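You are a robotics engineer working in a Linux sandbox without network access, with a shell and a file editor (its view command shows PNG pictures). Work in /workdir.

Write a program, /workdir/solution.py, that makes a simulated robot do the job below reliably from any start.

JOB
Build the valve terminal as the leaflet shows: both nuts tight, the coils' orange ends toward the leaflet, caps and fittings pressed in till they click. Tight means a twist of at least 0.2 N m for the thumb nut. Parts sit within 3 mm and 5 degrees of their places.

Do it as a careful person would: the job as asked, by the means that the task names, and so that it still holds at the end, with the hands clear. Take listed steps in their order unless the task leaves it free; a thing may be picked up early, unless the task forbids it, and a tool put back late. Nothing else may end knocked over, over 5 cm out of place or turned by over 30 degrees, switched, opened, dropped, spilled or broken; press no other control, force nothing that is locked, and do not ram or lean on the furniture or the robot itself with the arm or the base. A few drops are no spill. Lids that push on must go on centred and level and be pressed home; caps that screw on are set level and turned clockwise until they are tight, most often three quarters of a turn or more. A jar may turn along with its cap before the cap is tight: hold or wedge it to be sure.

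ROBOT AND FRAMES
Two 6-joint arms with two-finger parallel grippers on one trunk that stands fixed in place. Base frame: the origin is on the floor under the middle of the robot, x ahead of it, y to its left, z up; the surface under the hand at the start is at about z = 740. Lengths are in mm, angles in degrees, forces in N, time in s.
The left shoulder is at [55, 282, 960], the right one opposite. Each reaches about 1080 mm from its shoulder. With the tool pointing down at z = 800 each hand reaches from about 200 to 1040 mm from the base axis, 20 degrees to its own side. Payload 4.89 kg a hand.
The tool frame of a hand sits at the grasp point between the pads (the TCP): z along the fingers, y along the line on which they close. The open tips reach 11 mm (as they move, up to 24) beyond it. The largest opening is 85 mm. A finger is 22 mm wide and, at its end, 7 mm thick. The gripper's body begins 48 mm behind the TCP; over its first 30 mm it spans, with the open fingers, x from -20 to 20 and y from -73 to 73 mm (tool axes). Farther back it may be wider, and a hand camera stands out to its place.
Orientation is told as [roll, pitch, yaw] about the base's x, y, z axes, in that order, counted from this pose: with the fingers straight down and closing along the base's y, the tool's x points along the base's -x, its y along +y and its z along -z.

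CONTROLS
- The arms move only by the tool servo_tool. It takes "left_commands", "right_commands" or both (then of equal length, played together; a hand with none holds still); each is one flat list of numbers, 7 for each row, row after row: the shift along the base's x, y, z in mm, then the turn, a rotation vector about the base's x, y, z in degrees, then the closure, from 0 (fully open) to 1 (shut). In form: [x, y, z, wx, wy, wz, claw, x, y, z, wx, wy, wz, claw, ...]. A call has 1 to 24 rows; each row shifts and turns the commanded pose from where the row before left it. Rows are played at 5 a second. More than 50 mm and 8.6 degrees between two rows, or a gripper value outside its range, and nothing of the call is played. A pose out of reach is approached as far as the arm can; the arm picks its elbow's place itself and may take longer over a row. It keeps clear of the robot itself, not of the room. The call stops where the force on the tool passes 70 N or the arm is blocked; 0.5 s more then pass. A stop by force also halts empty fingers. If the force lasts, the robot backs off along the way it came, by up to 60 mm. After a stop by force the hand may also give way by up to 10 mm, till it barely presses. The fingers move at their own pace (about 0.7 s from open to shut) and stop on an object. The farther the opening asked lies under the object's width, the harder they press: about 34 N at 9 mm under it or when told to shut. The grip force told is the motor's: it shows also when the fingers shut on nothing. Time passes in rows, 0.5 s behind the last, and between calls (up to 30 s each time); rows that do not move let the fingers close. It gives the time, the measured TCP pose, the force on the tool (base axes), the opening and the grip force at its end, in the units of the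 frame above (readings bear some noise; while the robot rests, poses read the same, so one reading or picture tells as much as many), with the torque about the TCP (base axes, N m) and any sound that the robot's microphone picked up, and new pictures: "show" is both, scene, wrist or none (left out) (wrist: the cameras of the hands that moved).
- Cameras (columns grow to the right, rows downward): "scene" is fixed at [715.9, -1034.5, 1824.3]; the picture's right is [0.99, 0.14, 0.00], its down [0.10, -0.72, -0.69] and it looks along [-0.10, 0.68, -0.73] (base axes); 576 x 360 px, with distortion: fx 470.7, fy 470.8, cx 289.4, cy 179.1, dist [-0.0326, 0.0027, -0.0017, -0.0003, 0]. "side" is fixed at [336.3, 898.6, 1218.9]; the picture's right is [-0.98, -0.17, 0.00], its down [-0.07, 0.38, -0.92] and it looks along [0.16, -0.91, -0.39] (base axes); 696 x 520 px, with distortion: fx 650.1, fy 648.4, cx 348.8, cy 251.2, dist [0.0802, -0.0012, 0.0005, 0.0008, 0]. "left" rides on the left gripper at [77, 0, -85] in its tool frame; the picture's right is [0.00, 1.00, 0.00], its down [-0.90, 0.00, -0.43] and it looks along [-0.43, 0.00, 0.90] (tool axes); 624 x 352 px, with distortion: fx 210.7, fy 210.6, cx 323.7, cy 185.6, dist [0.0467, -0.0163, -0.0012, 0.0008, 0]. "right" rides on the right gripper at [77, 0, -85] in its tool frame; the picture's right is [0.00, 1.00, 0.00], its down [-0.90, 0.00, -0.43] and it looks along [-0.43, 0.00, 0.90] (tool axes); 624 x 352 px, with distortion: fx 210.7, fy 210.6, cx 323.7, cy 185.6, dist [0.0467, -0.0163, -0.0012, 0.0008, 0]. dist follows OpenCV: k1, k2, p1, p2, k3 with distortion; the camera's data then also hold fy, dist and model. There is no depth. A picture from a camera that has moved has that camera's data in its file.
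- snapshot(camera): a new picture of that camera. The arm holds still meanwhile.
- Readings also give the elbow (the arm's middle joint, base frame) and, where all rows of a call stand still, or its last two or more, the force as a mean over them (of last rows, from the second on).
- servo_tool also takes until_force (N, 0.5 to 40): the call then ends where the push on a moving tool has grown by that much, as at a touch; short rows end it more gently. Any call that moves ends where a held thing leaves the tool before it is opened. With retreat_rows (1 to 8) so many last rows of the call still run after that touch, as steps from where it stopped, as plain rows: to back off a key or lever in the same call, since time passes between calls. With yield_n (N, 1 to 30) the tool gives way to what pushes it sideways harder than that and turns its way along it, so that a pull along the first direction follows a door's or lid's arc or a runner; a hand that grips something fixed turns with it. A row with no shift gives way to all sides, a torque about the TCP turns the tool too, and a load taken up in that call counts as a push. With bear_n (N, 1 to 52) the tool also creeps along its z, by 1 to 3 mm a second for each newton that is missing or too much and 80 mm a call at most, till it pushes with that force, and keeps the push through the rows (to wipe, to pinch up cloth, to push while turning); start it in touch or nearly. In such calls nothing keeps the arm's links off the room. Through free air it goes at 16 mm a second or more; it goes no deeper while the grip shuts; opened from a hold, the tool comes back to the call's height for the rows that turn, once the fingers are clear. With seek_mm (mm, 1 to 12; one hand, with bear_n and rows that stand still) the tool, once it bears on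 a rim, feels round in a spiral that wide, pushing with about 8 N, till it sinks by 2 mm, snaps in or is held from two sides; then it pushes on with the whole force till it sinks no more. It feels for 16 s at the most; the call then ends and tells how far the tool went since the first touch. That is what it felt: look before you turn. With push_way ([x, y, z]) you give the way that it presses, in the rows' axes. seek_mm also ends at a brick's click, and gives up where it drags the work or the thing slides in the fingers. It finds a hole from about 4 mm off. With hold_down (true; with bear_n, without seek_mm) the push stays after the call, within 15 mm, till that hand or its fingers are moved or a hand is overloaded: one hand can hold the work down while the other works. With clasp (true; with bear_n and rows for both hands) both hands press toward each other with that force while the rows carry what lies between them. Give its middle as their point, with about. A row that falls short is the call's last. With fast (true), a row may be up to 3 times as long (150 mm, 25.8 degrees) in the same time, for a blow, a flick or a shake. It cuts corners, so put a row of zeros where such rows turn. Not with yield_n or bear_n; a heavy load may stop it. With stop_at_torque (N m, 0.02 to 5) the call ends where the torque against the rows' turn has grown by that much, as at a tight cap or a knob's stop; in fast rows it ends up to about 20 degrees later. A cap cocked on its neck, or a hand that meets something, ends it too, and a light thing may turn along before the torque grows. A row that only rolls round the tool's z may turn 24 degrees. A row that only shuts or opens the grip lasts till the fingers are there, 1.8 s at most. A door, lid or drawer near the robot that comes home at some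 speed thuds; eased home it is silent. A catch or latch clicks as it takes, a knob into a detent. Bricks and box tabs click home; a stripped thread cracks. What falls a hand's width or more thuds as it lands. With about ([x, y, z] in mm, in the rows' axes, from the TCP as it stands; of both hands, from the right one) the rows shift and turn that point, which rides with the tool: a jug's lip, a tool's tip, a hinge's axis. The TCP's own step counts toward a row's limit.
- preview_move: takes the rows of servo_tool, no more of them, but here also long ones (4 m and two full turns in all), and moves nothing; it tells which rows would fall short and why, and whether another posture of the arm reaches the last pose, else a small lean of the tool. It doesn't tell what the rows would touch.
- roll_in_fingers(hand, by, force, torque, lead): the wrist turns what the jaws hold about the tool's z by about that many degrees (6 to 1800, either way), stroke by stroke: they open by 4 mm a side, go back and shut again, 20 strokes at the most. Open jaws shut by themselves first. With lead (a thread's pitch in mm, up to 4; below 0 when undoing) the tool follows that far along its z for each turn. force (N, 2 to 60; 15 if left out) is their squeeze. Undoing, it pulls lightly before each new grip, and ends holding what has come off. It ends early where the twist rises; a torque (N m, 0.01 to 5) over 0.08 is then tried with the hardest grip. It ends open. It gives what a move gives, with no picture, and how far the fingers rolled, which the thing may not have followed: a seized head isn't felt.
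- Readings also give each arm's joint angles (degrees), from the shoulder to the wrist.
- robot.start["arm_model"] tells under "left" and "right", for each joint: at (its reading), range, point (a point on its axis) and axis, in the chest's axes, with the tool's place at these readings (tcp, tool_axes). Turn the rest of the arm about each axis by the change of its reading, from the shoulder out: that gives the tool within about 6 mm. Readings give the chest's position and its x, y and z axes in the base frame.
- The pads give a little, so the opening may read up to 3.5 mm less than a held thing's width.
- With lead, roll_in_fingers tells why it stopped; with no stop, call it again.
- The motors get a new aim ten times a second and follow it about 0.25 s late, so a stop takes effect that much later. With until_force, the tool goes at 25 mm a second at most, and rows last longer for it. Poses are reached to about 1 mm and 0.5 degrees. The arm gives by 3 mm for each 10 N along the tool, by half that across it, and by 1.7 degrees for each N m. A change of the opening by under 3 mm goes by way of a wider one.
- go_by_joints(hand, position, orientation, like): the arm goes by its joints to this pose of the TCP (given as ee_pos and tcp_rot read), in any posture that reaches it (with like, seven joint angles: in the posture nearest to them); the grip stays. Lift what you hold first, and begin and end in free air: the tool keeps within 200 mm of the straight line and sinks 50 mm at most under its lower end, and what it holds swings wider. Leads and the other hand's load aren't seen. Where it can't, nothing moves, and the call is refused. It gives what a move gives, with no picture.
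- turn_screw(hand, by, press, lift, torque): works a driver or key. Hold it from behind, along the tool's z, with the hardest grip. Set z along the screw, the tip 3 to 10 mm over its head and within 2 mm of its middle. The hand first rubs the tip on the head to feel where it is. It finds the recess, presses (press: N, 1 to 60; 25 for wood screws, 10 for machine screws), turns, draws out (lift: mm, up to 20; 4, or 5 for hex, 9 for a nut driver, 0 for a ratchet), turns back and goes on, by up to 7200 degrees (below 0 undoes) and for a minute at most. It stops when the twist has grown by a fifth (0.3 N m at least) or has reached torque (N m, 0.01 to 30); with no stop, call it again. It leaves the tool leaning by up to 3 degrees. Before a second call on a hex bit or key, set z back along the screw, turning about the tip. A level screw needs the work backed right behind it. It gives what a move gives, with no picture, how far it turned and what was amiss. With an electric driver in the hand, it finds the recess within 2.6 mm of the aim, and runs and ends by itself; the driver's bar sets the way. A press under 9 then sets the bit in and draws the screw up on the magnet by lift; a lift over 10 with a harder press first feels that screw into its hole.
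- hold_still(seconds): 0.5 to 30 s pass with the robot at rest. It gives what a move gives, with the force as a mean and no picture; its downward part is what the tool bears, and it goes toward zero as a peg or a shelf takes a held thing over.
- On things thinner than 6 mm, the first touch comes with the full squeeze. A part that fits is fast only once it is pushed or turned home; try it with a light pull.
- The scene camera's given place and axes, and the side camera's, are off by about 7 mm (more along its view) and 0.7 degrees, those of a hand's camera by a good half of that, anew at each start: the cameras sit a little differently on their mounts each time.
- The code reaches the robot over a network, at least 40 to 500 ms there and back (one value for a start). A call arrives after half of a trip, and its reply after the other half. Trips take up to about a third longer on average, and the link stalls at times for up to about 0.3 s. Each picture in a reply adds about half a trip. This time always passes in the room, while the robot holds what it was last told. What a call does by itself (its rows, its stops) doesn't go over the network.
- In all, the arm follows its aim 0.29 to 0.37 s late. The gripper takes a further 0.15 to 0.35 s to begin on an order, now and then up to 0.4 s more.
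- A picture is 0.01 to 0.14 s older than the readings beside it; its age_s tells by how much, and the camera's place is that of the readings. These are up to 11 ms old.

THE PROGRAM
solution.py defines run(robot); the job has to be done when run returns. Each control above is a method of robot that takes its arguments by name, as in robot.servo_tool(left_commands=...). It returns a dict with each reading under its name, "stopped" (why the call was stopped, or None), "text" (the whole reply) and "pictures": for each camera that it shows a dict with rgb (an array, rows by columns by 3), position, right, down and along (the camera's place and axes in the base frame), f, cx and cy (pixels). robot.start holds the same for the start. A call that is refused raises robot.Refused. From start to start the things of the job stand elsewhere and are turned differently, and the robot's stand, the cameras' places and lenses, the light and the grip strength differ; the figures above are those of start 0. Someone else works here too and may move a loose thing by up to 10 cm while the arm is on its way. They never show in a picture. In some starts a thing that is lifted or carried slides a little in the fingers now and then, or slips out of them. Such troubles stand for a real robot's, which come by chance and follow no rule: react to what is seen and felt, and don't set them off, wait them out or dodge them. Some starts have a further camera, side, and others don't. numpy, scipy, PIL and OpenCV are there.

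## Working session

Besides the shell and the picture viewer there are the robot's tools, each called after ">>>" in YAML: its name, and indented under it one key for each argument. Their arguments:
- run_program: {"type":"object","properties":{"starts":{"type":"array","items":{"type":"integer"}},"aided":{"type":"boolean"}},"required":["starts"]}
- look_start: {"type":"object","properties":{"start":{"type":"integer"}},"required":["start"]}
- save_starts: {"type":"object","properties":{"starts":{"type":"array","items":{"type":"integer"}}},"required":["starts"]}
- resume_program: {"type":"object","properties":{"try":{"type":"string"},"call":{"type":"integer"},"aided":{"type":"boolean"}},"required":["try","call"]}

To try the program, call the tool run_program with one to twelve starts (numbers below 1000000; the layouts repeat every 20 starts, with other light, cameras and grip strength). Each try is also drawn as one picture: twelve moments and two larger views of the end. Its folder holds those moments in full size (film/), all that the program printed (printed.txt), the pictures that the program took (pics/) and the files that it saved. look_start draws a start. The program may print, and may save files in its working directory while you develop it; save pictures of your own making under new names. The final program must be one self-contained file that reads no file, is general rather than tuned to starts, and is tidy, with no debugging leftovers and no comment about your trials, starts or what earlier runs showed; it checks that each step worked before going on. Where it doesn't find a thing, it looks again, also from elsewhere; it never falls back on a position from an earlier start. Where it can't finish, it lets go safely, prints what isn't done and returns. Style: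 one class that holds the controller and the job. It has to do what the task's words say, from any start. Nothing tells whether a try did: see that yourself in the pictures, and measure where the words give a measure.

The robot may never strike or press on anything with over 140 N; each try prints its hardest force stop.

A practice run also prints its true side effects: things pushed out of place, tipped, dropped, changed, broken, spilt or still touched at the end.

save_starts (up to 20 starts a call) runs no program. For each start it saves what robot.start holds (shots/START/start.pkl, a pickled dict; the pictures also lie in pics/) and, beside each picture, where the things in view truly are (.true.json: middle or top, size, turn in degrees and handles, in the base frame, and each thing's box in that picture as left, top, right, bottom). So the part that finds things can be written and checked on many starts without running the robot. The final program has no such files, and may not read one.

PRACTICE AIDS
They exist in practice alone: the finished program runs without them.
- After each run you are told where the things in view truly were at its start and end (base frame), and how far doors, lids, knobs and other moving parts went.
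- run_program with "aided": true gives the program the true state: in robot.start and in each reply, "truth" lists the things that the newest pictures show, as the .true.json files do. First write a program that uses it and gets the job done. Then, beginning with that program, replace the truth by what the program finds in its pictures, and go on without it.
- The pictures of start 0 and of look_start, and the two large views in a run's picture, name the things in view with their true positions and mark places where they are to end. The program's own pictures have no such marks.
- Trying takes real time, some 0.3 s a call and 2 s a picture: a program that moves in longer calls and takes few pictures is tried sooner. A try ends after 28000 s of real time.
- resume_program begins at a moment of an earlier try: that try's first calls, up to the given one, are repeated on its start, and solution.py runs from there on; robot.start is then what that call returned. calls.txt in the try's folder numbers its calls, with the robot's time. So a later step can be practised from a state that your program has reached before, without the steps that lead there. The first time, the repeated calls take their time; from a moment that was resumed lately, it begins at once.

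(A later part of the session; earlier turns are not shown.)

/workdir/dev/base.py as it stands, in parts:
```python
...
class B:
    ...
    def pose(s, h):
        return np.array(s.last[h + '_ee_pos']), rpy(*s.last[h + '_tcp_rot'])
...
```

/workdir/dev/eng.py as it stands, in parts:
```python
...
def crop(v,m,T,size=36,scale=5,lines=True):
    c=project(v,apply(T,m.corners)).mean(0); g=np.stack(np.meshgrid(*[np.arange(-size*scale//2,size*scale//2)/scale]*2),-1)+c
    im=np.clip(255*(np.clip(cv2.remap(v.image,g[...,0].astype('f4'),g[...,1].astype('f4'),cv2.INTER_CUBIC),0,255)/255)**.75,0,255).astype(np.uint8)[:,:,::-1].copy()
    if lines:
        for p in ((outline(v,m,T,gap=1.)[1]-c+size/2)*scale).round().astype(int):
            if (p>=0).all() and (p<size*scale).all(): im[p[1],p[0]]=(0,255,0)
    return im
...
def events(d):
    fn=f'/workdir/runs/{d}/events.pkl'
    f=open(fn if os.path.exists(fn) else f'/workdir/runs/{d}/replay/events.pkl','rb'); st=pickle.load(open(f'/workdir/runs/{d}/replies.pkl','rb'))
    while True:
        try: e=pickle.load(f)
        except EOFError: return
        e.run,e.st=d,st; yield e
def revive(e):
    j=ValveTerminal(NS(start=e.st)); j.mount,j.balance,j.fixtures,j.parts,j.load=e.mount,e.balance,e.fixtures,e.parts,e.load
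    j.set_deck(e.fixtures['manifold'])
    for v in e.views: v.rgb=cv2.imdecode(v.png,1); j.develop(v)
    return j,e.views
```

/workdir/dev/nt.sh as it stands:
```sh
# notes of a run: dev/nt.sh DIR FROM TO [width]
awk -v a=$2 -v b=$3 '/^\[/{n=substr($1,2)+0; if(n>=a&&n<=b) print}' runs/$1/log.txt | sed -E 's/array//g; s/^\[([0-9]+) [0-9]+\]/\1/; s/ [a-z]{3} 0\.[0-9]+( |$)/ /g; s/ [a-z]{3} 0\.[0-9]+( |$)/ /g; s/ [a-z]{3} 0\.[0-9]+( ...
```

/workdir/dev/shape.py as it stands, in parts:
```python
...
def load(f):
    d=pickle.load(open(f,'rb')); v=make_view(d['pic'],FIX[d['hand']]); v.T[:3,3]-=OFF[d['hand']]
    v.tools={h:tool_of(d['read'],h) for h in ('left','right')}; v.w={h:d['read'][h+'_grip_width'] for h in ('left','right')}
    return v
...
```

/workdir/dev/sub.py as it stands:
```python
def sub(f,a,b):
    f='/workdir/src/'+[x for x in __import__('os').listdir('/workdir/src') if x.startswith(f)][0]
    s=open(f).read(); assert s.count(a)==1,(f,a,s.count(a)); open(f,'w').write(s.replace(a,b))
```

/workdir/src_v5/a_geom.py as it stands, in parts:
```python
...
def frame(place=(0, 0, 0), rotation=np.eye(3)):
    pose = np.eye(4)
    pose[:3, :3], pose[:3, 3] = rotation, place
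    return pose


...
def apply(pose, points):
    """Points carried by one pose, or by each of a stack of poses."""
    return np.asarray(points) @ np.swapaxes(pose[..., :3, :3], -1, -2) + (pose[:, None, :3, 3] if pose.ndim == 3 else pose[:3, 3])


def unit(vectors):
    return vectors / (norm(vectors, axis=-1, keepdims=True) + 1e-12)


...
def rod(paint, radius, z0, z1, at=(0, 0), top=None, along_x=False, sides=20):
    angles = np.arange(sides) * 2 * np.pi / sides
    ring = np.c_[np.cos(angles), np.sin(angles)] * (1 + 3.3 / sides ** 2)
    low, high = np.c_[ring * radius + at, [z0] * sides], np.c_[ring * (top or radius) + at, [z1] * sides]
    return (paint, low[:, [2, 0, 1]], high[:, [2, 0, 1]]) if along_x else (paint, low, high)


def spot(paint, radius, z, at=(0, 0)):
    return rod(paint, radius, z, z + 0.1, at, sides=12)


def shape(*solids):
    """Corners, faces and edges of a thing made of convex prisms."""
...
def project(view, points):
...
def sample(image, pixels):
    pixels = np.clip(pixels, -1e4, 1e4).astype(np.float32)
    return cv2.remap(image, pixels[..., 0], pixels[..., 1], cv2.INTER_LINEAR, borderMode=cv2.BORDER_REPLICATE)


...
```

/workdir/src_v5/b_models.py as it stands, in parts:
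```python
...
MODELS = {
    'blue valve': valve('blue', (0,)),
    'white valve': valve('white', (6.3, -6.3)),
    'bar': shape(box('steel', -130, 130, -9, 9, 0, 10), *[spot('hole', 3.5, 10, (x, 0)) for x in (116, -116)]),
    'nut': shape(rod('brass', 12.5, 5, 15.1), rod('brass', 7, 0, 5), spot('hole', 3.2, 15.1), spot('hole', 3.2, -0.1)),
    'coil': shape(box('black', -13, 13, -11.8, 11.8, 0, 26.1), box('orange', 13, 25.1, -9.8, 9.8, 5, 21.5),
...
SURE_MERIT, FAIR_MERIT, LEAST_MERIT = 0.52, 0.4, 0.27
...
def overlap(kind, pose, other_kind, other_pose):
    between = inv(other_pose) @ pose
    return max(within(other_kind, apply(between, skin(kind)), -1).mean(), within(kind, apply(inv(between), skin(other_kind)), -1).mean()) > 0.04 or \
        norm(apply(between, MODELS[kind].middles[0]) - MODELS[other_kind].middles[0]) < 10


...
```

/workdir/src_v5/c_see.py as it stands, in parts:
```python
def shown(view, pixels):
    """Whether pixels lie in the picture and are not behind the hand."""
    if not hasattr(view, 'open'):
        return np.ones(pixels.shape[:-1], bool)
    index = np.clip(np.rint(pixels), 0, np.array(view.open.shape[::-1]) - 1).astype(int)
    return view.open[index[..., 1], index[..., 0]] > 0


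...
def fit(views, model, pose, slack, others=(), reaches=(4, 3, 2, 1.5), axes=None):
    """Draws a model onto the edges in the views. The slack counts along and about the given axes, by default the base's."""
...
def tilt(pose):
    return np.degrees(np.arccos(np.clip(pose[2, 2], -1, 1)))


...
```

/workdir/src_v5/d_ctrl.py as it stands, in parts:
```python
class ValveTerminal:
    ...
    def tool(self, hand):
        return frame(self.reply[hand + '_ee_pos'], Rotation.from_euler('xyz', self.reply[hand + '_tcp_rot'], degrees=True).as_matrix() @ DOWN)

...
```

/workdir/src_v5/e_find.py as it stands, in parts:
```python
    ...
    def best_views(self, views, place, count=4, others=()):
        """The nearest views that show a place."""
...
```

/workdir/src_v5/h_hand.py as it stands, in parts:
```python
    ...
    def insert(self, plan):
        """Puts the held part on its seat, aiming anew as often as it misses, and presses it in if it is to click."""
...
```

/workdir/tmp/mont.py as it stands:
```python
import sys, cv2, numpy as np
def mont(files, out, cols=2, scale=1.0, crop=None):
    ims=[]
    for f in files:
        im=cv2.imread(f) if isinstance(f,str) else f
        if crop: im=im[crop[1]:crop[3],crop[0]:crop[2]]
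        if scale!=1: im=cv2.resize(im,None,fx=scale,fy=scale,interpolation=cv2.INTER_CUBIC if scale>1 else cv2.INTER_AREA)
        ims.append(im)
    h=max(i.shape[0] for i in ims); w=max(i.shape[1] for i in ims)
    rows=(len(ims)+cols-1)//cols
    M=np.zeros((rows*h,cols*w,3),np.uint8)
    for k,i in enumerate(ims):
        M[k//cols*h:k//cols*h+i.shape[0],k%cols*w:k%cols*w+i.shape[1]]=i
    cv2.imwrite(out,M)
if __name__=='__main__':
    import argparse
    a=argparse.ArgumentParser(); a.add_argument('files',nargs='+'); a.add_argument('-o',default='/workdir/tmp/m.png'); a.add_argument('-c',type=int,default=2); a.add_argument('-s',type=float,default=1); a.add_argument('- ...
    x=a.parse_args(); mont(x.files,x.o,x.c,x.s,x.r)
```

```bash
cd /workdir; cat dev/eng.py; cat dev/t20.py; ls runs/022_start68 runs/022_start68/film | head -40
```

```text
import sys, pickle, glob, json, time, os
sys.path.insert(0,'/workdir/tmp')
from mont import mont
src=''.join(open(f).read() for f in sorted(glob.glob('/workdir/src/*.py')))
fn=f'/tmp/engsrc{os.getpid()}.py'; open(fn,'w').write(src); exec(compile(src,fn,'exec'))
np.set_printoptions(suppress=True,linewidth=200,precision=2,legacy='1.25')
NAME={'blue solenoid valve':'blue valve','white solenoid valve':'white valve','solenoid coil':'coil','clamp bar':'bar','red coil cap':'cap','thumb nut':'nut','exhaust silencer':'silencer'}
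def true_pose(t):
    k=NAME[t['name']]; T=frame([*t['centre'][:2],t['foot_top_z'][0]],turn(0,0,t['yaw']+(0 if k=='bar' else 90)))
    return k,T@frame([6 if 'valve' in k else -6.3 if k=='coil' else 0,0,0])
def ready(s):
    d = pickle.load(open(sorted(glob.glob(f'/workdir/runs/*_start{s}/survey.pkl'))[-1], 'rb'))
    j=ValveTerminal(NS(start=d['log'][0]['read'])); V=[]; truth={}
    for l in d['log']:
        j.reply=dict(l['read'],pictures={l['hand']:l['pic']}); V.append(j.look(l['hand']))
        for t in l['truth'] or []: truth[(t['name'], *np.round(np.array(t['centre']) / 3))] = t
    j.set_deck(frame(d['M'])); j.q=j.calibrate(V)
    return j,V,list(truth.values())
def draw(v, items, scale=3):
    im = cv2.resize(v.rgb[:, :, ::-1], None, fx=scale, fy=scale, interpolation=cv2.INTER_CUBIC)
    for m, T in items:
        for p in (outline(v, m, T)[1] + .5) * scale - .5: im[int(round(p[1])), int(round(p[0]))] = (0, 255, 0)
    return im
def crop(v,m,T,size=36,scale=5,lines=True):
    c=project(v,apply(T,m.corners)).mean(0); g=np.stack(np.meshgrid(*[np.arange(-size*scale//2,size*scale//2)/scale]*2),-1)+c
    im=np.clip(255*(np.clip(cv2.remap(v.image,g[...,0].astype('f4'),g[...,1].astype('f4'),cv2.INTER_CUBIC),0,255)/255)**.75,0,255).astype(np.uint8)[:,:,::-1].copy()
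    if lines:
        for p in ((outline(v,m,T,gap=1.)[1]-c+size/2)*scale).round().astype(int):
            if (p>=0).all() and (p<size*scale).all(): im[p[1],p[0]]=(0,255,0)
    return im
ALL=(0,1,2,6,9,10,12,13,14,17,19)
def events(d):
    fn=f'/workdir/runs/{d}/events.pkl'
    f=open(fn if os.path.exists(fn) else f'/workdir/runs/{d}/replay/events.pkl','rb'); st=pickle.load(open(f'/workdir/runs/{d}/replies.pkl','rb'))
    while True:
        try: e=pickle.load(f)
        except EOFError: return
        e.run,e.st=d,st; yield e
def revive(e):
    j=ValveTerminal(NS(start=e.st)); j.mount,j.balance,j.fixtures,j.parts,j.load=e.mount,e.balance,e.fixtures,e.parts,e.load
    j.set_deck(e.fixtures['manifold'])
    for v in e.views: v.rgb=cv2.imdecode(v.png,1); j.develop(v)
    return j,e.views
exec(open('dev/eng.py').read())
run,tags,a,b=sys.argv[1],sys.argv[2].split(','),int(sys.argv[3]),int(sys.argv[4])
ims=[]
for e in events(run):
    if e.tag in tags and a<=e.n<=b:
        j,V=revive(e); v=V[0]
        if e.tag=='check_grip': kind,T=e.load.part.kind,v.tool@e.load.grip
        else: kind,T=e.args[-1].kind,e.args[-1].pose
        im=np.hstack([crop(v,MODELS[kind],T,size=int(sys.argv[5]) if len(sys.argv)>5 else 100,scale=3,lines=l) for l in (False,True)])
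        cv2.putText(im,f'{e.n} {e.tag}',(4,14),0,.5,(0,255,255),1); ims.append(im)
while len(ims)%2: ims.append(ims[0]*0)
cv2.imwrite('tmp/a.png',np.vstack([np.hstack(ims[i:i+2]) for i in range(0,len(ims),2)]))
runs/022_start68:
calls.txt
events.pkl
film
film.png
log.txt
pics
printed.txt
replies.pkl
solution.py

runs/022_start68/film:
00_0s.png
01_38s.png
02_122s.png
03_177s.png
04_247s.png
05_352s.png
06_573s.png
07_824s.png
08_1048s.png
09_1227s.png
10_1563s.png
11_1842s.png
```

```bash
cd /workdir; for s in 60 62 31 11; do echo "== $s"; bash dev/nt.sh 022_start$s 0 9999 200 | grep -E "survey|PRINT|DROP|drag|None"; done
```

```text
== 60
34 survey [548.02 -59.88 763.87] coi 0.79 sil 0.73 
42 DROP blue valve 0 3 15 [580. 196. 799.]
44 PRINT Trouble: the blue valve was dropped for practice.
77 survey [548.02 -59.88 763.87] blu 0.69(569,165,752 t70) coi 0.75 sil 0.72 
124 DROP white valve 2 9 33 [640. 139. 816.]
126 PRINT Trouble: the white valve was dropped for practice.
167 survey [548.02 -59.88 763.87] whi 0.76(700,124,763 t93) blu 0.71(565,166,751 t70) cap 0.83 
167 plan white valve None
188 plan white valve None
208 plan white valve None
230 plan white valve None
251 plan white valve None
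270 plan white valve None
293 PRINT Trouble: the white valve cannot be gripped where it is.
335 survey [548.02 -59.88 763.87] whi 0.70(390,83,752 t90) blu 0.67(565,167,752 t70) cap 0.80 
335 plan white valve None
358 plan white valve None
423 plan bar None
423 drag bar right [20. 0. 0.] 6.1
524 DROP nut 6 2 14 [ 713. -227. 774.]
526 PRINT Trouble: the nut was dropped for practice.
558 survey [548.02 -59.88 763.87] cap 0.76 
567 PRINT Trouble: the nut could not be taken.
594 survey [548.02 -59.88 763.87] cap 0.78 
687 DROP coil 8 10 22 [ 516. -226. 836.]
689 PRINT Trouble: the coil was dropped for practice.
722 survey [548.02 -59.88 763.87] coi 0.43(448,-278,752 t90) gre 0.73
757 plan coil None
768 PRINT Trouble: there is no room to set the coil down as it is now held.
815 survey [548.02 -59.88 763.87] coi 0.47(412,40,752 t90) gre 0.79
815 plan coil None
840 PRINT Trouble: the coil is the other way up.
874 survey [548.02 -59.88 763.87] coi 0.67(419,36,751 t90) gre 0.76
874 PRINT DEV STOP
== 62
34 survey [ 647.87 -160.09 763.57] coi 0.75 coi 0.51(628,-369,741 t10) gre 0.59
76 DROP white valve 2 7 19 [686. -70. 845.]
78 PRINT Trouble: the white valve was dropped for practice.
124 survey [ 647.87 -160.09 763.57] whi 0.70(744,-103,762 t90) coi 0.50(628,-369,741 t10) gre 0.60
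127 PRINT Trouble: there is no room to grip the white valve.
170 survey [ 647.87 -160.09 763.57] whi 0.71(744,-103,762 t90) bar 0.43(704,-193,753 t0) coi 0.55(628,-369,741 t10) gre 0.59
173 PRINT Trouble: there is no room to grip the white valve.
219 survey [ 647.87 -160.09 763.57] whi 0.75(744,-103,762 t90) bar 0.49(711,-194,739 t0) coi 0.54(628,-369,741 t10) gre 0.52
257 plan bar None
257 drag bar right [32. 0. 0.] 7.6
280 DROP bar 4 5 12 [ 711. -185. 844.]
282 PRINT Trouble: the bar was dropped for practice.
322 survey [ 647.87 -160.09 763.57] bar 0.61(747,-165,748 t90) coi 0.55(628,-369,741 t10) gre 0.55
322 plan bar None
371 DROP nut 5 3 16 [ 799. -189. 788.]
373 PRINT Trouble: the nut was dropped for practice.
409 survey [ 647.87 -160.09 763.57] nut 0.51(734,-269,754 t180) coi 0.54(628,-369,741 t10) gre 0.56
468 plan nut None
470 PRINT Trouble: the nut is not where it was.
507 survey [ 647.87 -160.09 763.57] nut 0.50(734,-269,754 t180) coi 0.56(628,-369,741 t10) gre 0.58
507 plan nut None
508 PRINT Trouble: the nut is not where it was.
615 survey [ 647.87 -160.09 763.57] nut 0.37(734,-269,733 t0) coi 0.45(614,-374,750 t83) gre 0.58
615 PRINT DEV STOP
== 31
28 survey [648.05 -10.09 763.67] coi 0.77 sil 0.74 
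39 DROP blue valve 0 11 21 [672. 196. 832.]
41 PRINT Trouble: the blue valve was dropped for practice.
106 survey [648.05 -10.09 763.67] blu 0.72(672,185,748 t40) cap 0.82 
170 PRINT Trouble: the blue valve could not be reached: the fingers met something.
203 survey [648.05 -10.09 763.67] blu 0.46(674,202,746 t20) cap 0.78 
209 PRINT Trouble: the blue valve could not be taken.
247 survey [648.05 -10.09 763.67] blu 0.70(676,210,765 t113) cap 0.79 
247 plan blue valve None
247 PRINT Trouble: the blue valve cannot be gripped where it is.
286 survey [648.05 -10.09 763.67] blu 0.71(676,210,765 t113) cap 0.76 
286 plan blue valve None
286 PRINT Trouble: the blue valve cannot be gripped where it is.
320 survey [648.05 -10.09 763.67] blu 0.44(672,185,754 t67) cap 0.76 
441 DROP nut 6 12 17 [ 654. -115. 845.]
443 PRINT Trouble: the nut was dropped for practice.
475 survey [648.05 -10.09 763.67] nut 0.58(720,-114,754 t180) cap 0.57 
475 PRINT DEV STOP
== 11
24 survey [647.76 -9.95 763.58] coi 0.69 sil 0.70 
283 PRINT Trouble: the coil slipped out of the fingers.
311 survey [647.76 -9.95 763.58] sil 0.64 
343 PRINT Trouble: the coil is the other way up.
418 survey [647.76 -9.95 763.58] coi MISSING gre 0.66
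418 PRINT Trouble: no coil is to be seen.
488 survey [647.76 -9.95 763.58] coi MISSING gre 0.64
488 PRINT Trouble: no coil is to be seen.
558 survey [647.76 -9.95 763.58] coi MISSING gre 0.69
558 PRINT Trouble: no coil is to be seen.
628 survey [647.76 -9.95 763.58] coi MISSING gre 0.70
628 PRINT Trouble: no coil is to be seen.
698 survey [647.76 -9.95 763.58] coi MISSING gre 0.62
698 PRINT DEV STOP
```

```bash
cd /workdir; bash dev/nt.sh 022_start11 270 420 200; python3 dev/t20.py 022_start11 confirm,check_grip,inspect 275 345 90
```

```text
272 inspect coil [0.4 0.15 0.3 ]
272 plan coil ('right', 4.4, ([ 482, -292, 778.]), ([ -0, 0, -99.]), ([ 0, -0, 90.]), 53)
274 confirm coil 0.74 0.6 [ 0.2 0.1 -0. ]
282 gripped coil 39.3 38.1
282 ease [0. 0. 0.]
283 PRINT Trouble: the coil slipped out of the fingers.
311 survey [647.76 -9.95 763.58] sil 0.64 
311 plan coil ('left', 4.0, ([ 485, -293, 770.]), ([ -0, 0, -180.]), ([ 0, -0, -0.]), 39)
313 confirm coil 0.82 0.76 [-0.1 0. 0. ]
317 gripped coil 24.0 23.6
317 ease [0. 0. 0.]
320 in hand coil 0.7 0.7 [ 0.1 0.1 -0. ] -0.1
323 lowered coil 0.0 
326 inspect coil [ 0.8 -0.26 -0.06]
326 plan coil ('right', 5.1, ([ 735, -179, 770.]), ([-0, -0, 11.]), ([ 0, -0, 180.]), 39)
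328 confirm coil 0.46 0.66 [-0.3 0.2 0. ]
332 gripped coil 23.9 23.6
332 ease [0. 0. 0.]
335 in hand coil 0.34 0.34 [-0. 0.2 -0.1] -0.2
340 lowered coil -0.0 
343 inspect coil [ 0.36 -0.75 -0.12]
343 PRINT Trouble: the coil is the other way up.
418 survey [647.76 -9.95 763.58] coi MISSING gre 0.66
418 PRINT Trouble: no coil is to be seen.
```

View /workdir/tmp/a.png

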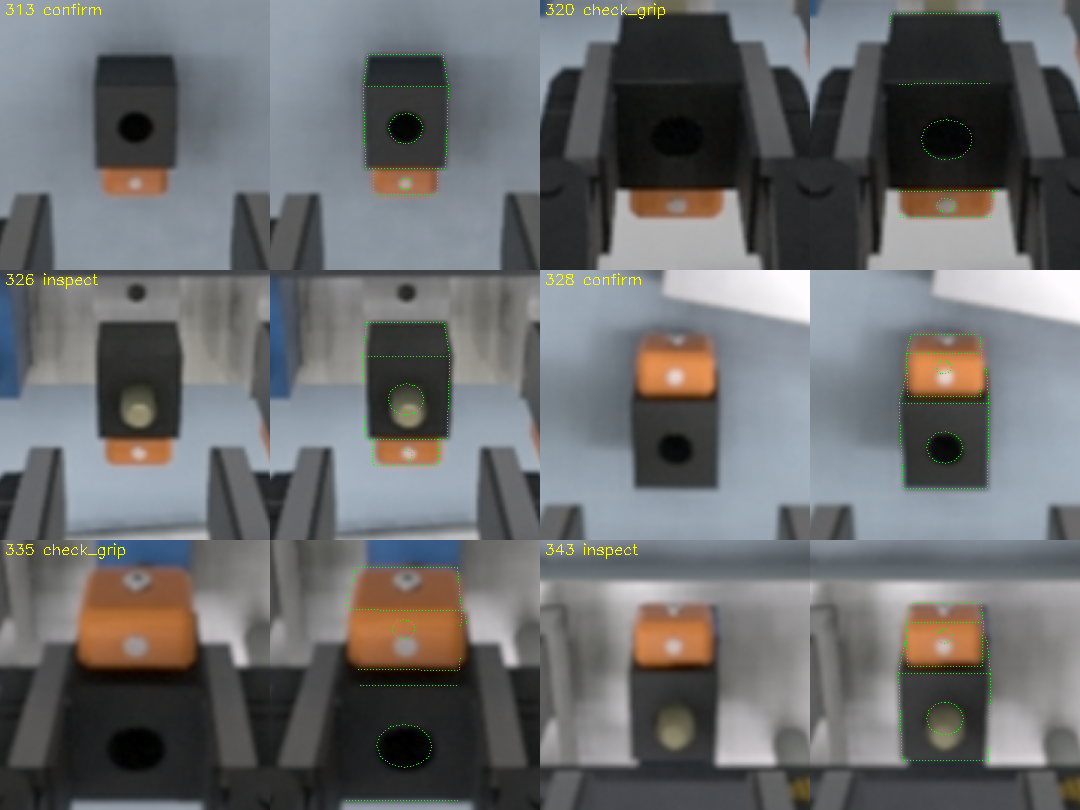

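```bash
cd /workdir; cat > dev/t22.py <<'E'
exec(open('dev/eng.py').read())
rows=[]
for run in sys.argv[1:]:
  for e in events(run):
    if e.tag in ('confirm','check_grip'):
        kind = e.load.part.kind if e.tag=='check_grip' else e.args[-1].kind
        if kind!='coil': continue
        j,V=revive(e); v=V[0]
        T = v.tool@e.load.grip if e.tag=='check_grip' else e.args[-1].pose
        if tilt(T)>3: continue
        T,share=fit([v],MODELS['coil'],T,[1.5,1.5,.05,.05,.05,2])
        if share<.5: continue
        g=np.mgrid[15:25:.25,-4:4.1:.25,22:23].reshape(3,-1).T
        px=project(v,apply(T,g))
        if not shown(v,px).all(): continue
        c=sample(v.image,px[None])[0]
        w=np.maximum(c[:,2]-(c[:,2].max()+np.median(c[:,2]))/2,0)
        if c[:,2].max()-np.median(c[:,2])<30: continue
        p=(g*w[:,None]).sum(0)/w.sum(); eye=apply(inv(T),v.pose[:3,3]); d=unit(p-eye)
        rows.append((p,d,norm(p-eye)))
A=sum(np.eye(3)-np.outer(d,d) for p,d,_ in rows); b=sum((np.eye(3)-np.outer(d,d))@p for p,d,_ in rows)
x=np.linalg.solve(A,b); print(len(rows),x)
for p,d,r in sorted(rows,key=lambda r:r[1][0])[::max(1,len(rows)//25)]: print(p,d,round(r), (np.eye(3)-np.outer(d,d))@(p-x))
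E
python3 dev/t22.py 022_start11 022_start61 022_start63 022_start64 022_start65 022_start66 022_start67
```

```text
47 [19.72  0.   24.18]
[18.61  0.18 22.  ] [-0.36  0.03 -0.93] 168 [-0.23  0.1   0.09]
[19.91  0.46 22.  ] [ 0.05  0.4  -0.91] 186 [ 0.08 -0.42 -0.18]
[19.97  0.86 22.  ] [ 0.06  0.45 -0.89] 184 [ 0.1  -0.19 -0.09]
[19.93  0.74 22.  ] [ 0.06  0.44 -0.9 ] 185 [ 0.06 -0.27 -0.13]
[20.    0.41 22.  ] [ 0.07  0.24 -0.97] 190 [ 0.13 -0.13 -0.02]
[20.    0.64 22.  ] [ 0.07  0.4  -0.92] 191 [ 0.12 -0.26 -0.1 ]
[20.01 -0.85 22.  ] [ 0.07 -0.44 -0.9 ] 187 [ 0.11  0.18 -0.08]
[19.87  0.85 22.  ] [ 0.1   0.43 -0.9 ] 185 [-0.09 -0.15 -0.08]
[20.09  0.87 22.  ] [ 0.1   0.44 -0.89] 190 [ 0.14 -0.18 -0.07]
[20.05  1.01 22.  ] [ 0.1   0.44 -0.89] 191 [ 0.08 -0.06 -0.02]
[19.83  0.91 22.  ] [ 0.11  0.43 -0.89] 183 [-0.14 -0.11 -0.07]
[20.18  0.01 22.  ] [ 0.16  0.02 -0.99] 184 [ 0.1  -0.03  0.02]
[20.61  0.06 22.  ] [ 0.45 -0.03 -0.89] 177 [-0.16  0.13 -0.09]
[20.72  0.02 22.  ] [ 0.47 -0.03 -0.88] 188 [-0.11  0.08 -0.06]
[20.74 -0.08 22.  ] [ 0.49 -0.03 -0.87] 185 [-0.17 -0.02 -0.1 ]
[20.46 -0.02 22.  ] [ 0.51  0.01 -0.86] 188 [-0.4  -0.05 -0.23]
[20.66  0.04 22.  ] [ 0.51  0.   -0.86] 188 [-0.26  0.04 -0.15]
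[20.67  0.12 22.  ] [ 0.51  0.02 -0.86] 191 [-0.26  0.08 -0.15]
[20.66  0.01 22.  ] [ 0.51 -0.03 -0.86] 196 [-0.27  0.08 -0.16]
[20.8 -0.  22. ] [ 0.51  0.02 -0.86] 192 [-0.17 -0.05 -0.1 ]
[20.63  0.07 22.  ] [ 0.52 -0.01 -0.86] 182 [-0.29  0.09 -0.18]
[20.77 -0.07 22.  ] [ 0.52 -0.02 -0.85] 182 [-0.21 -0.02 -0.13]
[20.8   0.03 22.  ] [ 0.52  0.01 -0.85] 195 [-0.19  0.02 -0.11]
[20.77  0.25 22.  ] [ 0.53  0.01 -0.85] 186 [-0.23  0.22 -0.14]
[20.7   0.07 22.  ] [ 0.53  0.   -0.85] 185 [-0.28  0.07 -0.17]
[20.86 -0.03 22.  ] [ 0.53  0.01 -0.85] 184 [-0.16 -0.05 -0.1 ]
[20.96 -0.05 22.  ] [ 0.53 -0.02 -0.85] 188 [-0.1  -0.02 -0.06]
[20.76 -0.21 22.  ] [ 0.53 -0.01 -0.85] 184 [-0.24 -0.18 -0.15]
[20.72 -0.18 22.  ] [ 0.54 -0.04 -0.84] 192 [-0.29 -0.09 -0.18]
[20.81 -0.22 22.  ] [ 0.54 -0.04 -0.84] 191 [-0.22 -0.13 -0.14]
[20.84  0.11 22.  ] [ 0.54  0.01 -0.84] 187 [-0.2   0.09 -0.13]
[20.91  0.11 22.  ] [ 0.55  0.04 -0.83] 181 [-0.18  0.01 -0.12]
[24.62  0.15 22.  ] [ 0.67 -0.01 -0.74] 133 [1.6  0.21 1.45]
[21.95  0.1  22.  ] [ 0.7   0.01 -0.71] 139 [0.04 0.07 0.04]
[22.25 -0.   22.  ] [ 0.7  -0.02 -0.71] 137 [0.2  0.05 0.19]
[22.12  0.24 22.  ] [ 0.71  0.04 -0.7 ] 140 [0.1  0.11 0.1 ]
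[22.91  0.06 22.  ] [ 0.71 -0.04 -0.7 ] 145 [0.49 0.21 0.48]
[22.57  0.13 22.  ] [ 0.72  0.02 -0.69] 145 [0.27 0.07 0.28]
[24.12  0.09 22.  ] [ 0.72  0.02 -0.69] 142 [ 1.   -0.02  1.05]
[22.17 -0.   22.  ] [ 0.73 -0.03 -0.68] 136 [0.06 0.09 0.06]
[22.66 -0.04 22.  ] [ 0.73  0.02 -0.68] 137 [ 0.28 -0.1   0.3 ]
[22.46 -0.01 22.  ] [ 0.73 -0.04 -0.68] 144 [0.19 0.12 0.19]
[22.41  0.01 22.  ] [ 0.73  0.01 -0.68] 137 [ 0.15 -0.04  0.16]
[22.21 -0.04 22.  ] [ 0.74 -0.04 -0.68] 143 [0.06 0.1  0.05]
[22.18  0.26 22.  ] [ 0.75  0.04 -0.66] 131 [-0.02  0.14 -0.02]
[22.22  0.13 22.  ] [ 0.87  0.06 -0.49] 149 [-0.33 -0.05 -0.58]
[24.23  0.37 22.  ] [ 0.93  0.02 -0.36] 151 [-0.15  0.29 -0.39]
```

```bash
cd /workdir; cat dev/sub.py; python3 - <<'E'
import sys; sys.path.insert(0,'dev')
from sub import sub
sub('b_', "spot('dial', 1.9, 21.5, (21.4, 0))", "spot('dial', 1.9, 24.2, (19.7, 0))")
sub('b_', "((21.4, 0, 21.5), (21.4, 0, 5), 5.5, 250)", "((19.7, 0, 24.2), (19.7, 0, 2), 5.5, 250)")
sub('e_', """            if free and value > LEAST_MERIT and not any(overlap(kind, pose, part.kind, part.pose) for part in self.parts if part.pose is not None):
""", """            rivals = [part for part in self.parts if part.pose is not None and not (part.seated and kind in ON_TUBES and 'valve' in part.kind)]
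            if free and value > LEAST_MERIT and not any(overlap(kind, pose, part.kind, part.pose) for part in rivals):
""")
sub('b_', "FITTINGS = ('silencer', 'gauge', 'green fitting')\n", "FITTINGS = ('silencer', 'gauge', 'green fitting')\nON_TUBES = ('coil', 'cap')\n")
E
cat dev/t21.py; python3 dev/t20.py 022_start62 confirm,check_grip,inspect 465 512 70
```

```text
def sub(f,a,b):
    f='/workdir/src/'+[x for x in __import__('os').listdir('/workdir/src') if x.startswith(f)][0]
    s=open(f).read(); assert s.count(a)==1,(f,a,s.count(a)); open(f,'w').write(s.replace(a,b))
exec(open('dev/eng.py').read())
from collections import defaultdict
R=defaultdict(list)
for run in sys.argv[1:]:
    for e in events(run):
        if e.tag not in ('confirm','inspect','check_grip'): continue
        part=e.load.part if e.tag=='check_grip' else e.args[-1]
        if part.kind not in WAISTS: continue
        j,V=revive(e); k=part.kind
        if not V: continue
        T=V[0].tool@e.load.grip if e.tag=='check_grip' else part.pose
        others=[] if e.tag=='check_grip' else [o for o in j.screens(T[:3,3]) if norm(o[1]-T)>1e-6]
        if e.tag=='confirm' and not j.best_views(V,middle(k,T),others=others): continue
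        T,_=fit(V,MODELS[k],T,[2,2,1,.05,.05,4],others,(6,4,3,2,1.5))
        vals=[]
        for P in (T,turned_over(k,T)):
            P,sh=fit(V,MODELS[k],P,[1,1,1,.05,.05,1],others,(2,1.5)); vals.append(merit(V,k,P,sh,others))
        R[k,e.tag].append((round((vals[1]+.02)/(vals[0]+.02),2),round(vals[0],2),run[9:],e.n,round(tilt(T))))
for k,v in sorted(R.items()):
    v.sort(reverse=True); print(k,len(v),'median',v[len(v)//2][0],v[:6])
```

View /workdir/tmp/a.png

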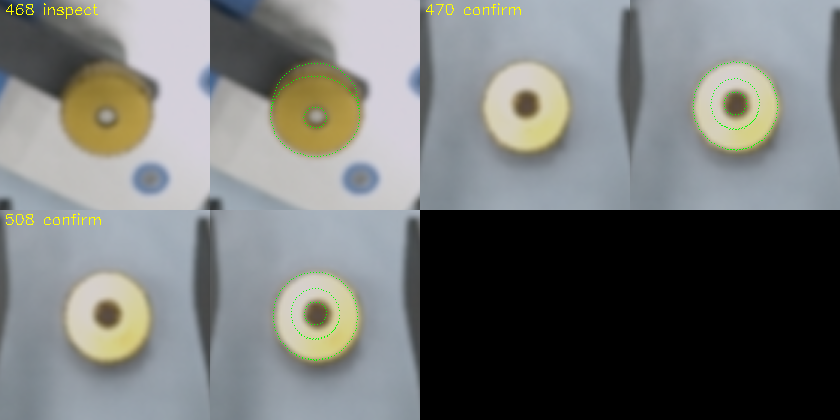

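```bash
cd /workdir; grep -H "confirm" runs/0{19,21,22}_*/log.txt | sed -E 's/runs\///; s/\/log.txt:/ /; s/\[([0-9]+) [0-9]+\]/\1/; s/(blue|white) valve/\1_valve/; s/green fitting/green/' | awk '$5<0.36' | cut -c1-100; python3 dev/t21.py 022_start11 022_start61 022_start63 022_start64 022_start60 022_start66
```

```text
019_start25 561 confirm cap 0.04 0.21 [ 0.7 -4.6  0.2]
019_start25 875 confirm cap 0.09 0.08 [-0.6  0.4  0. ]
019_start25 961 confirm cap 0.29 0.2 [-1.3 -1.  -0. ]
019_start25 1043 confirm cap 0.12 0.29 [-2.6  1.8  0. ]
019_start28 344 confirm coil 0.32 0.58 [-0.5  0.1  0. ]
021_start11 638 confirm nut 0.27 0.21 [-1.2  0.7 -0. ]
021_start19 520 confirm silencer 0.33 0.65 [-0.5 -0.8  0.1]
021_start40 533 confirm white_valve 0.24 0.2 [-1.5  2.2 -0.3]
021_start46 392 confirm nut 0.1 0.67 [-0.2  0.4 -0. ]
021_start46 678 confirm cap 0.34 0.27 [-2.4  0.  -0. ]
022_start60 759 confirm coil 0.35 0.45 [-2.  -1.5  0. ]
022_start60 817 confirm coil 0.33 0.32 [-0.3  0.9  0. ]
022_start62 470 confirm nut 0.04 0.55 [ 0.3 -0.1 -0. ]
022_start62 508 confirm nut 0.07 0.51 [ 0.7 -0.1 -0. ]
022_start65 433 confirm coil 0.0 0.01 [ 2.5 -1.3  0. ]
022_start65 596 confirm coil 0.33 0.6 [-0.1  0.2  0. ]
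022_start66 393 confirm coil 0.25 0.48 [-1.5  0.3  0. ]
022_start66 429 confirm coil 0.31 0.43 [ 0.3 -0.2 -0. ]
022_start68 330 confirm blue_valve 0.08 0.2 [ 0.  -1.1 -0.1]
022_start70 216 confirm blue_valve 0.12 0.17 [-0.3  0.2  0. ]
('cap', 'confirm') 6 median 0.27 [(0.35, 0.68, '64', 255, 0), (0.33, 0.78, '63', 204, 0), (0.31, 0.81, '64', 255, 0), (0.27, 0.8, '64', 203, 0), (0.27, 0.65, '61', 463, 0), (0.23, 0.71, '11', 97, 0)]
('coil', 'check_grip') 27 median 0.53 [(0.99, 0.39, '60', 770, 90), (0.92, 0.55, '63', 494, 90), (0.58, 0.6, '61', 454, 0), (0.58, 0.58, '63', 384, 0), (0.56, 0.64, '66', 452, 0), (0.55, 0.59, '66', 524, 0)]
('coil', 'confirm') 38 median 0.52 [(1.99, 0.25, '66', 393, 90), (1.62, 0.41, '60', 840, 90), (1.36, 0.35, '60', 742, 90), (1.06, 0.73, '64', 414, 37), (0.98, 0.76, '63', 508, 90), (0.97, 0.36, '60', 759, 90)]
('coil', 'inspect') 23 median 0.5 [(0.59, 0.69, '64', 429, 0), (0.54, 0.81, '61', 462, 0), (0.54, 0.8, '61', 479, 0), (0.52, 0.81, '66', 514, 0), (0.52, 0.78, '11', 256, 0), (0.52, 0.7, '64', 489, 0)]
('green fitting', 'confirm') 1 median 0.64 [(0.64, 0.52, '64', 351, 0)]
('nut', 'check_grip') 14 median 0.56 [(1.17, 0.24, '61', 359, 90), (0.87, 0.36, '61', 304, 0), (0.69, 0.32, '66', 220, 0), (0.65, 0.71, '66', 286, 0), (0.6, 0.67, '11', 202, 0), (0.58, 0.72, '64', 300, 0)]
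('nut', 'confirm') 20 median 0.7 [(1.39, 0.61, '61', 351, 180), (0.96, 0.62, '61', 298, 0), (0.76, 0.73, '63', 318, 0), (0.76, 0.68, '11', 111, 0), (0.74, 0.67, '64', 203, 0), (0.73, 0.78, '61', 199, 0)]
('nut', 'inspect') 25 median 0.73 [(1.1, 0.11, '61', 311, 0), (0.8, 0.68, '66', 274, 0), (0.8, 0.63, '66', 229, 0), (0.78, 0.67, '63', 373, 0), (0.78, 0.64, '64', 254, 0), (0.78, 0.61, '11', 244, 0)]
```

```bash
cd /workdir; cat > dev/t23.py <<'E'
# crops of the best survey views round a place:  RUN N x y z [size]
exec(open('dev/eng.py').read())
run,n=sys.argv[1],int(sys.argv[2]); P=np.array(list(map(float,sys.argv[3:6]))); size=int(sys.argv[6]) if len(sys.argv)>6 else 150
for e in events(run):
    if e.tag=='find_parts' and e.n<=n: last=e
j,V=revive(last); ims=[]
m=shape(rod('red',1,0,1))
for v in j.best_views(V,P,8): ims.append(crop(v,m,frame(P),size=size,scale=2,lines=False))
while len(ims)%4: ims.append(ims[0]*0)
cv2.imwrite(sys.argv[7] if len(sys.argv)>7 else 'tmp/a.png',np.vstack([np.hstack(ims[i:i+4]) for i in range(0,len(ims),4)]))
E
python3 dev/t23.py 022_start68 173 653 -124 783 150 tmp/a.png; python3 dev/t23.py 022_start70 116 608 -124 789 150 tmp/b.png; python3 -c "
import cv2,numpy as np
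cv2.imwrite('/workdir/tmp/a.png',np.vstack([cv2.imread('/workdir/tmp/a.png'),cv2.imread('/workdir/tmp/b.png')]))"
```

```text
(no output)
```

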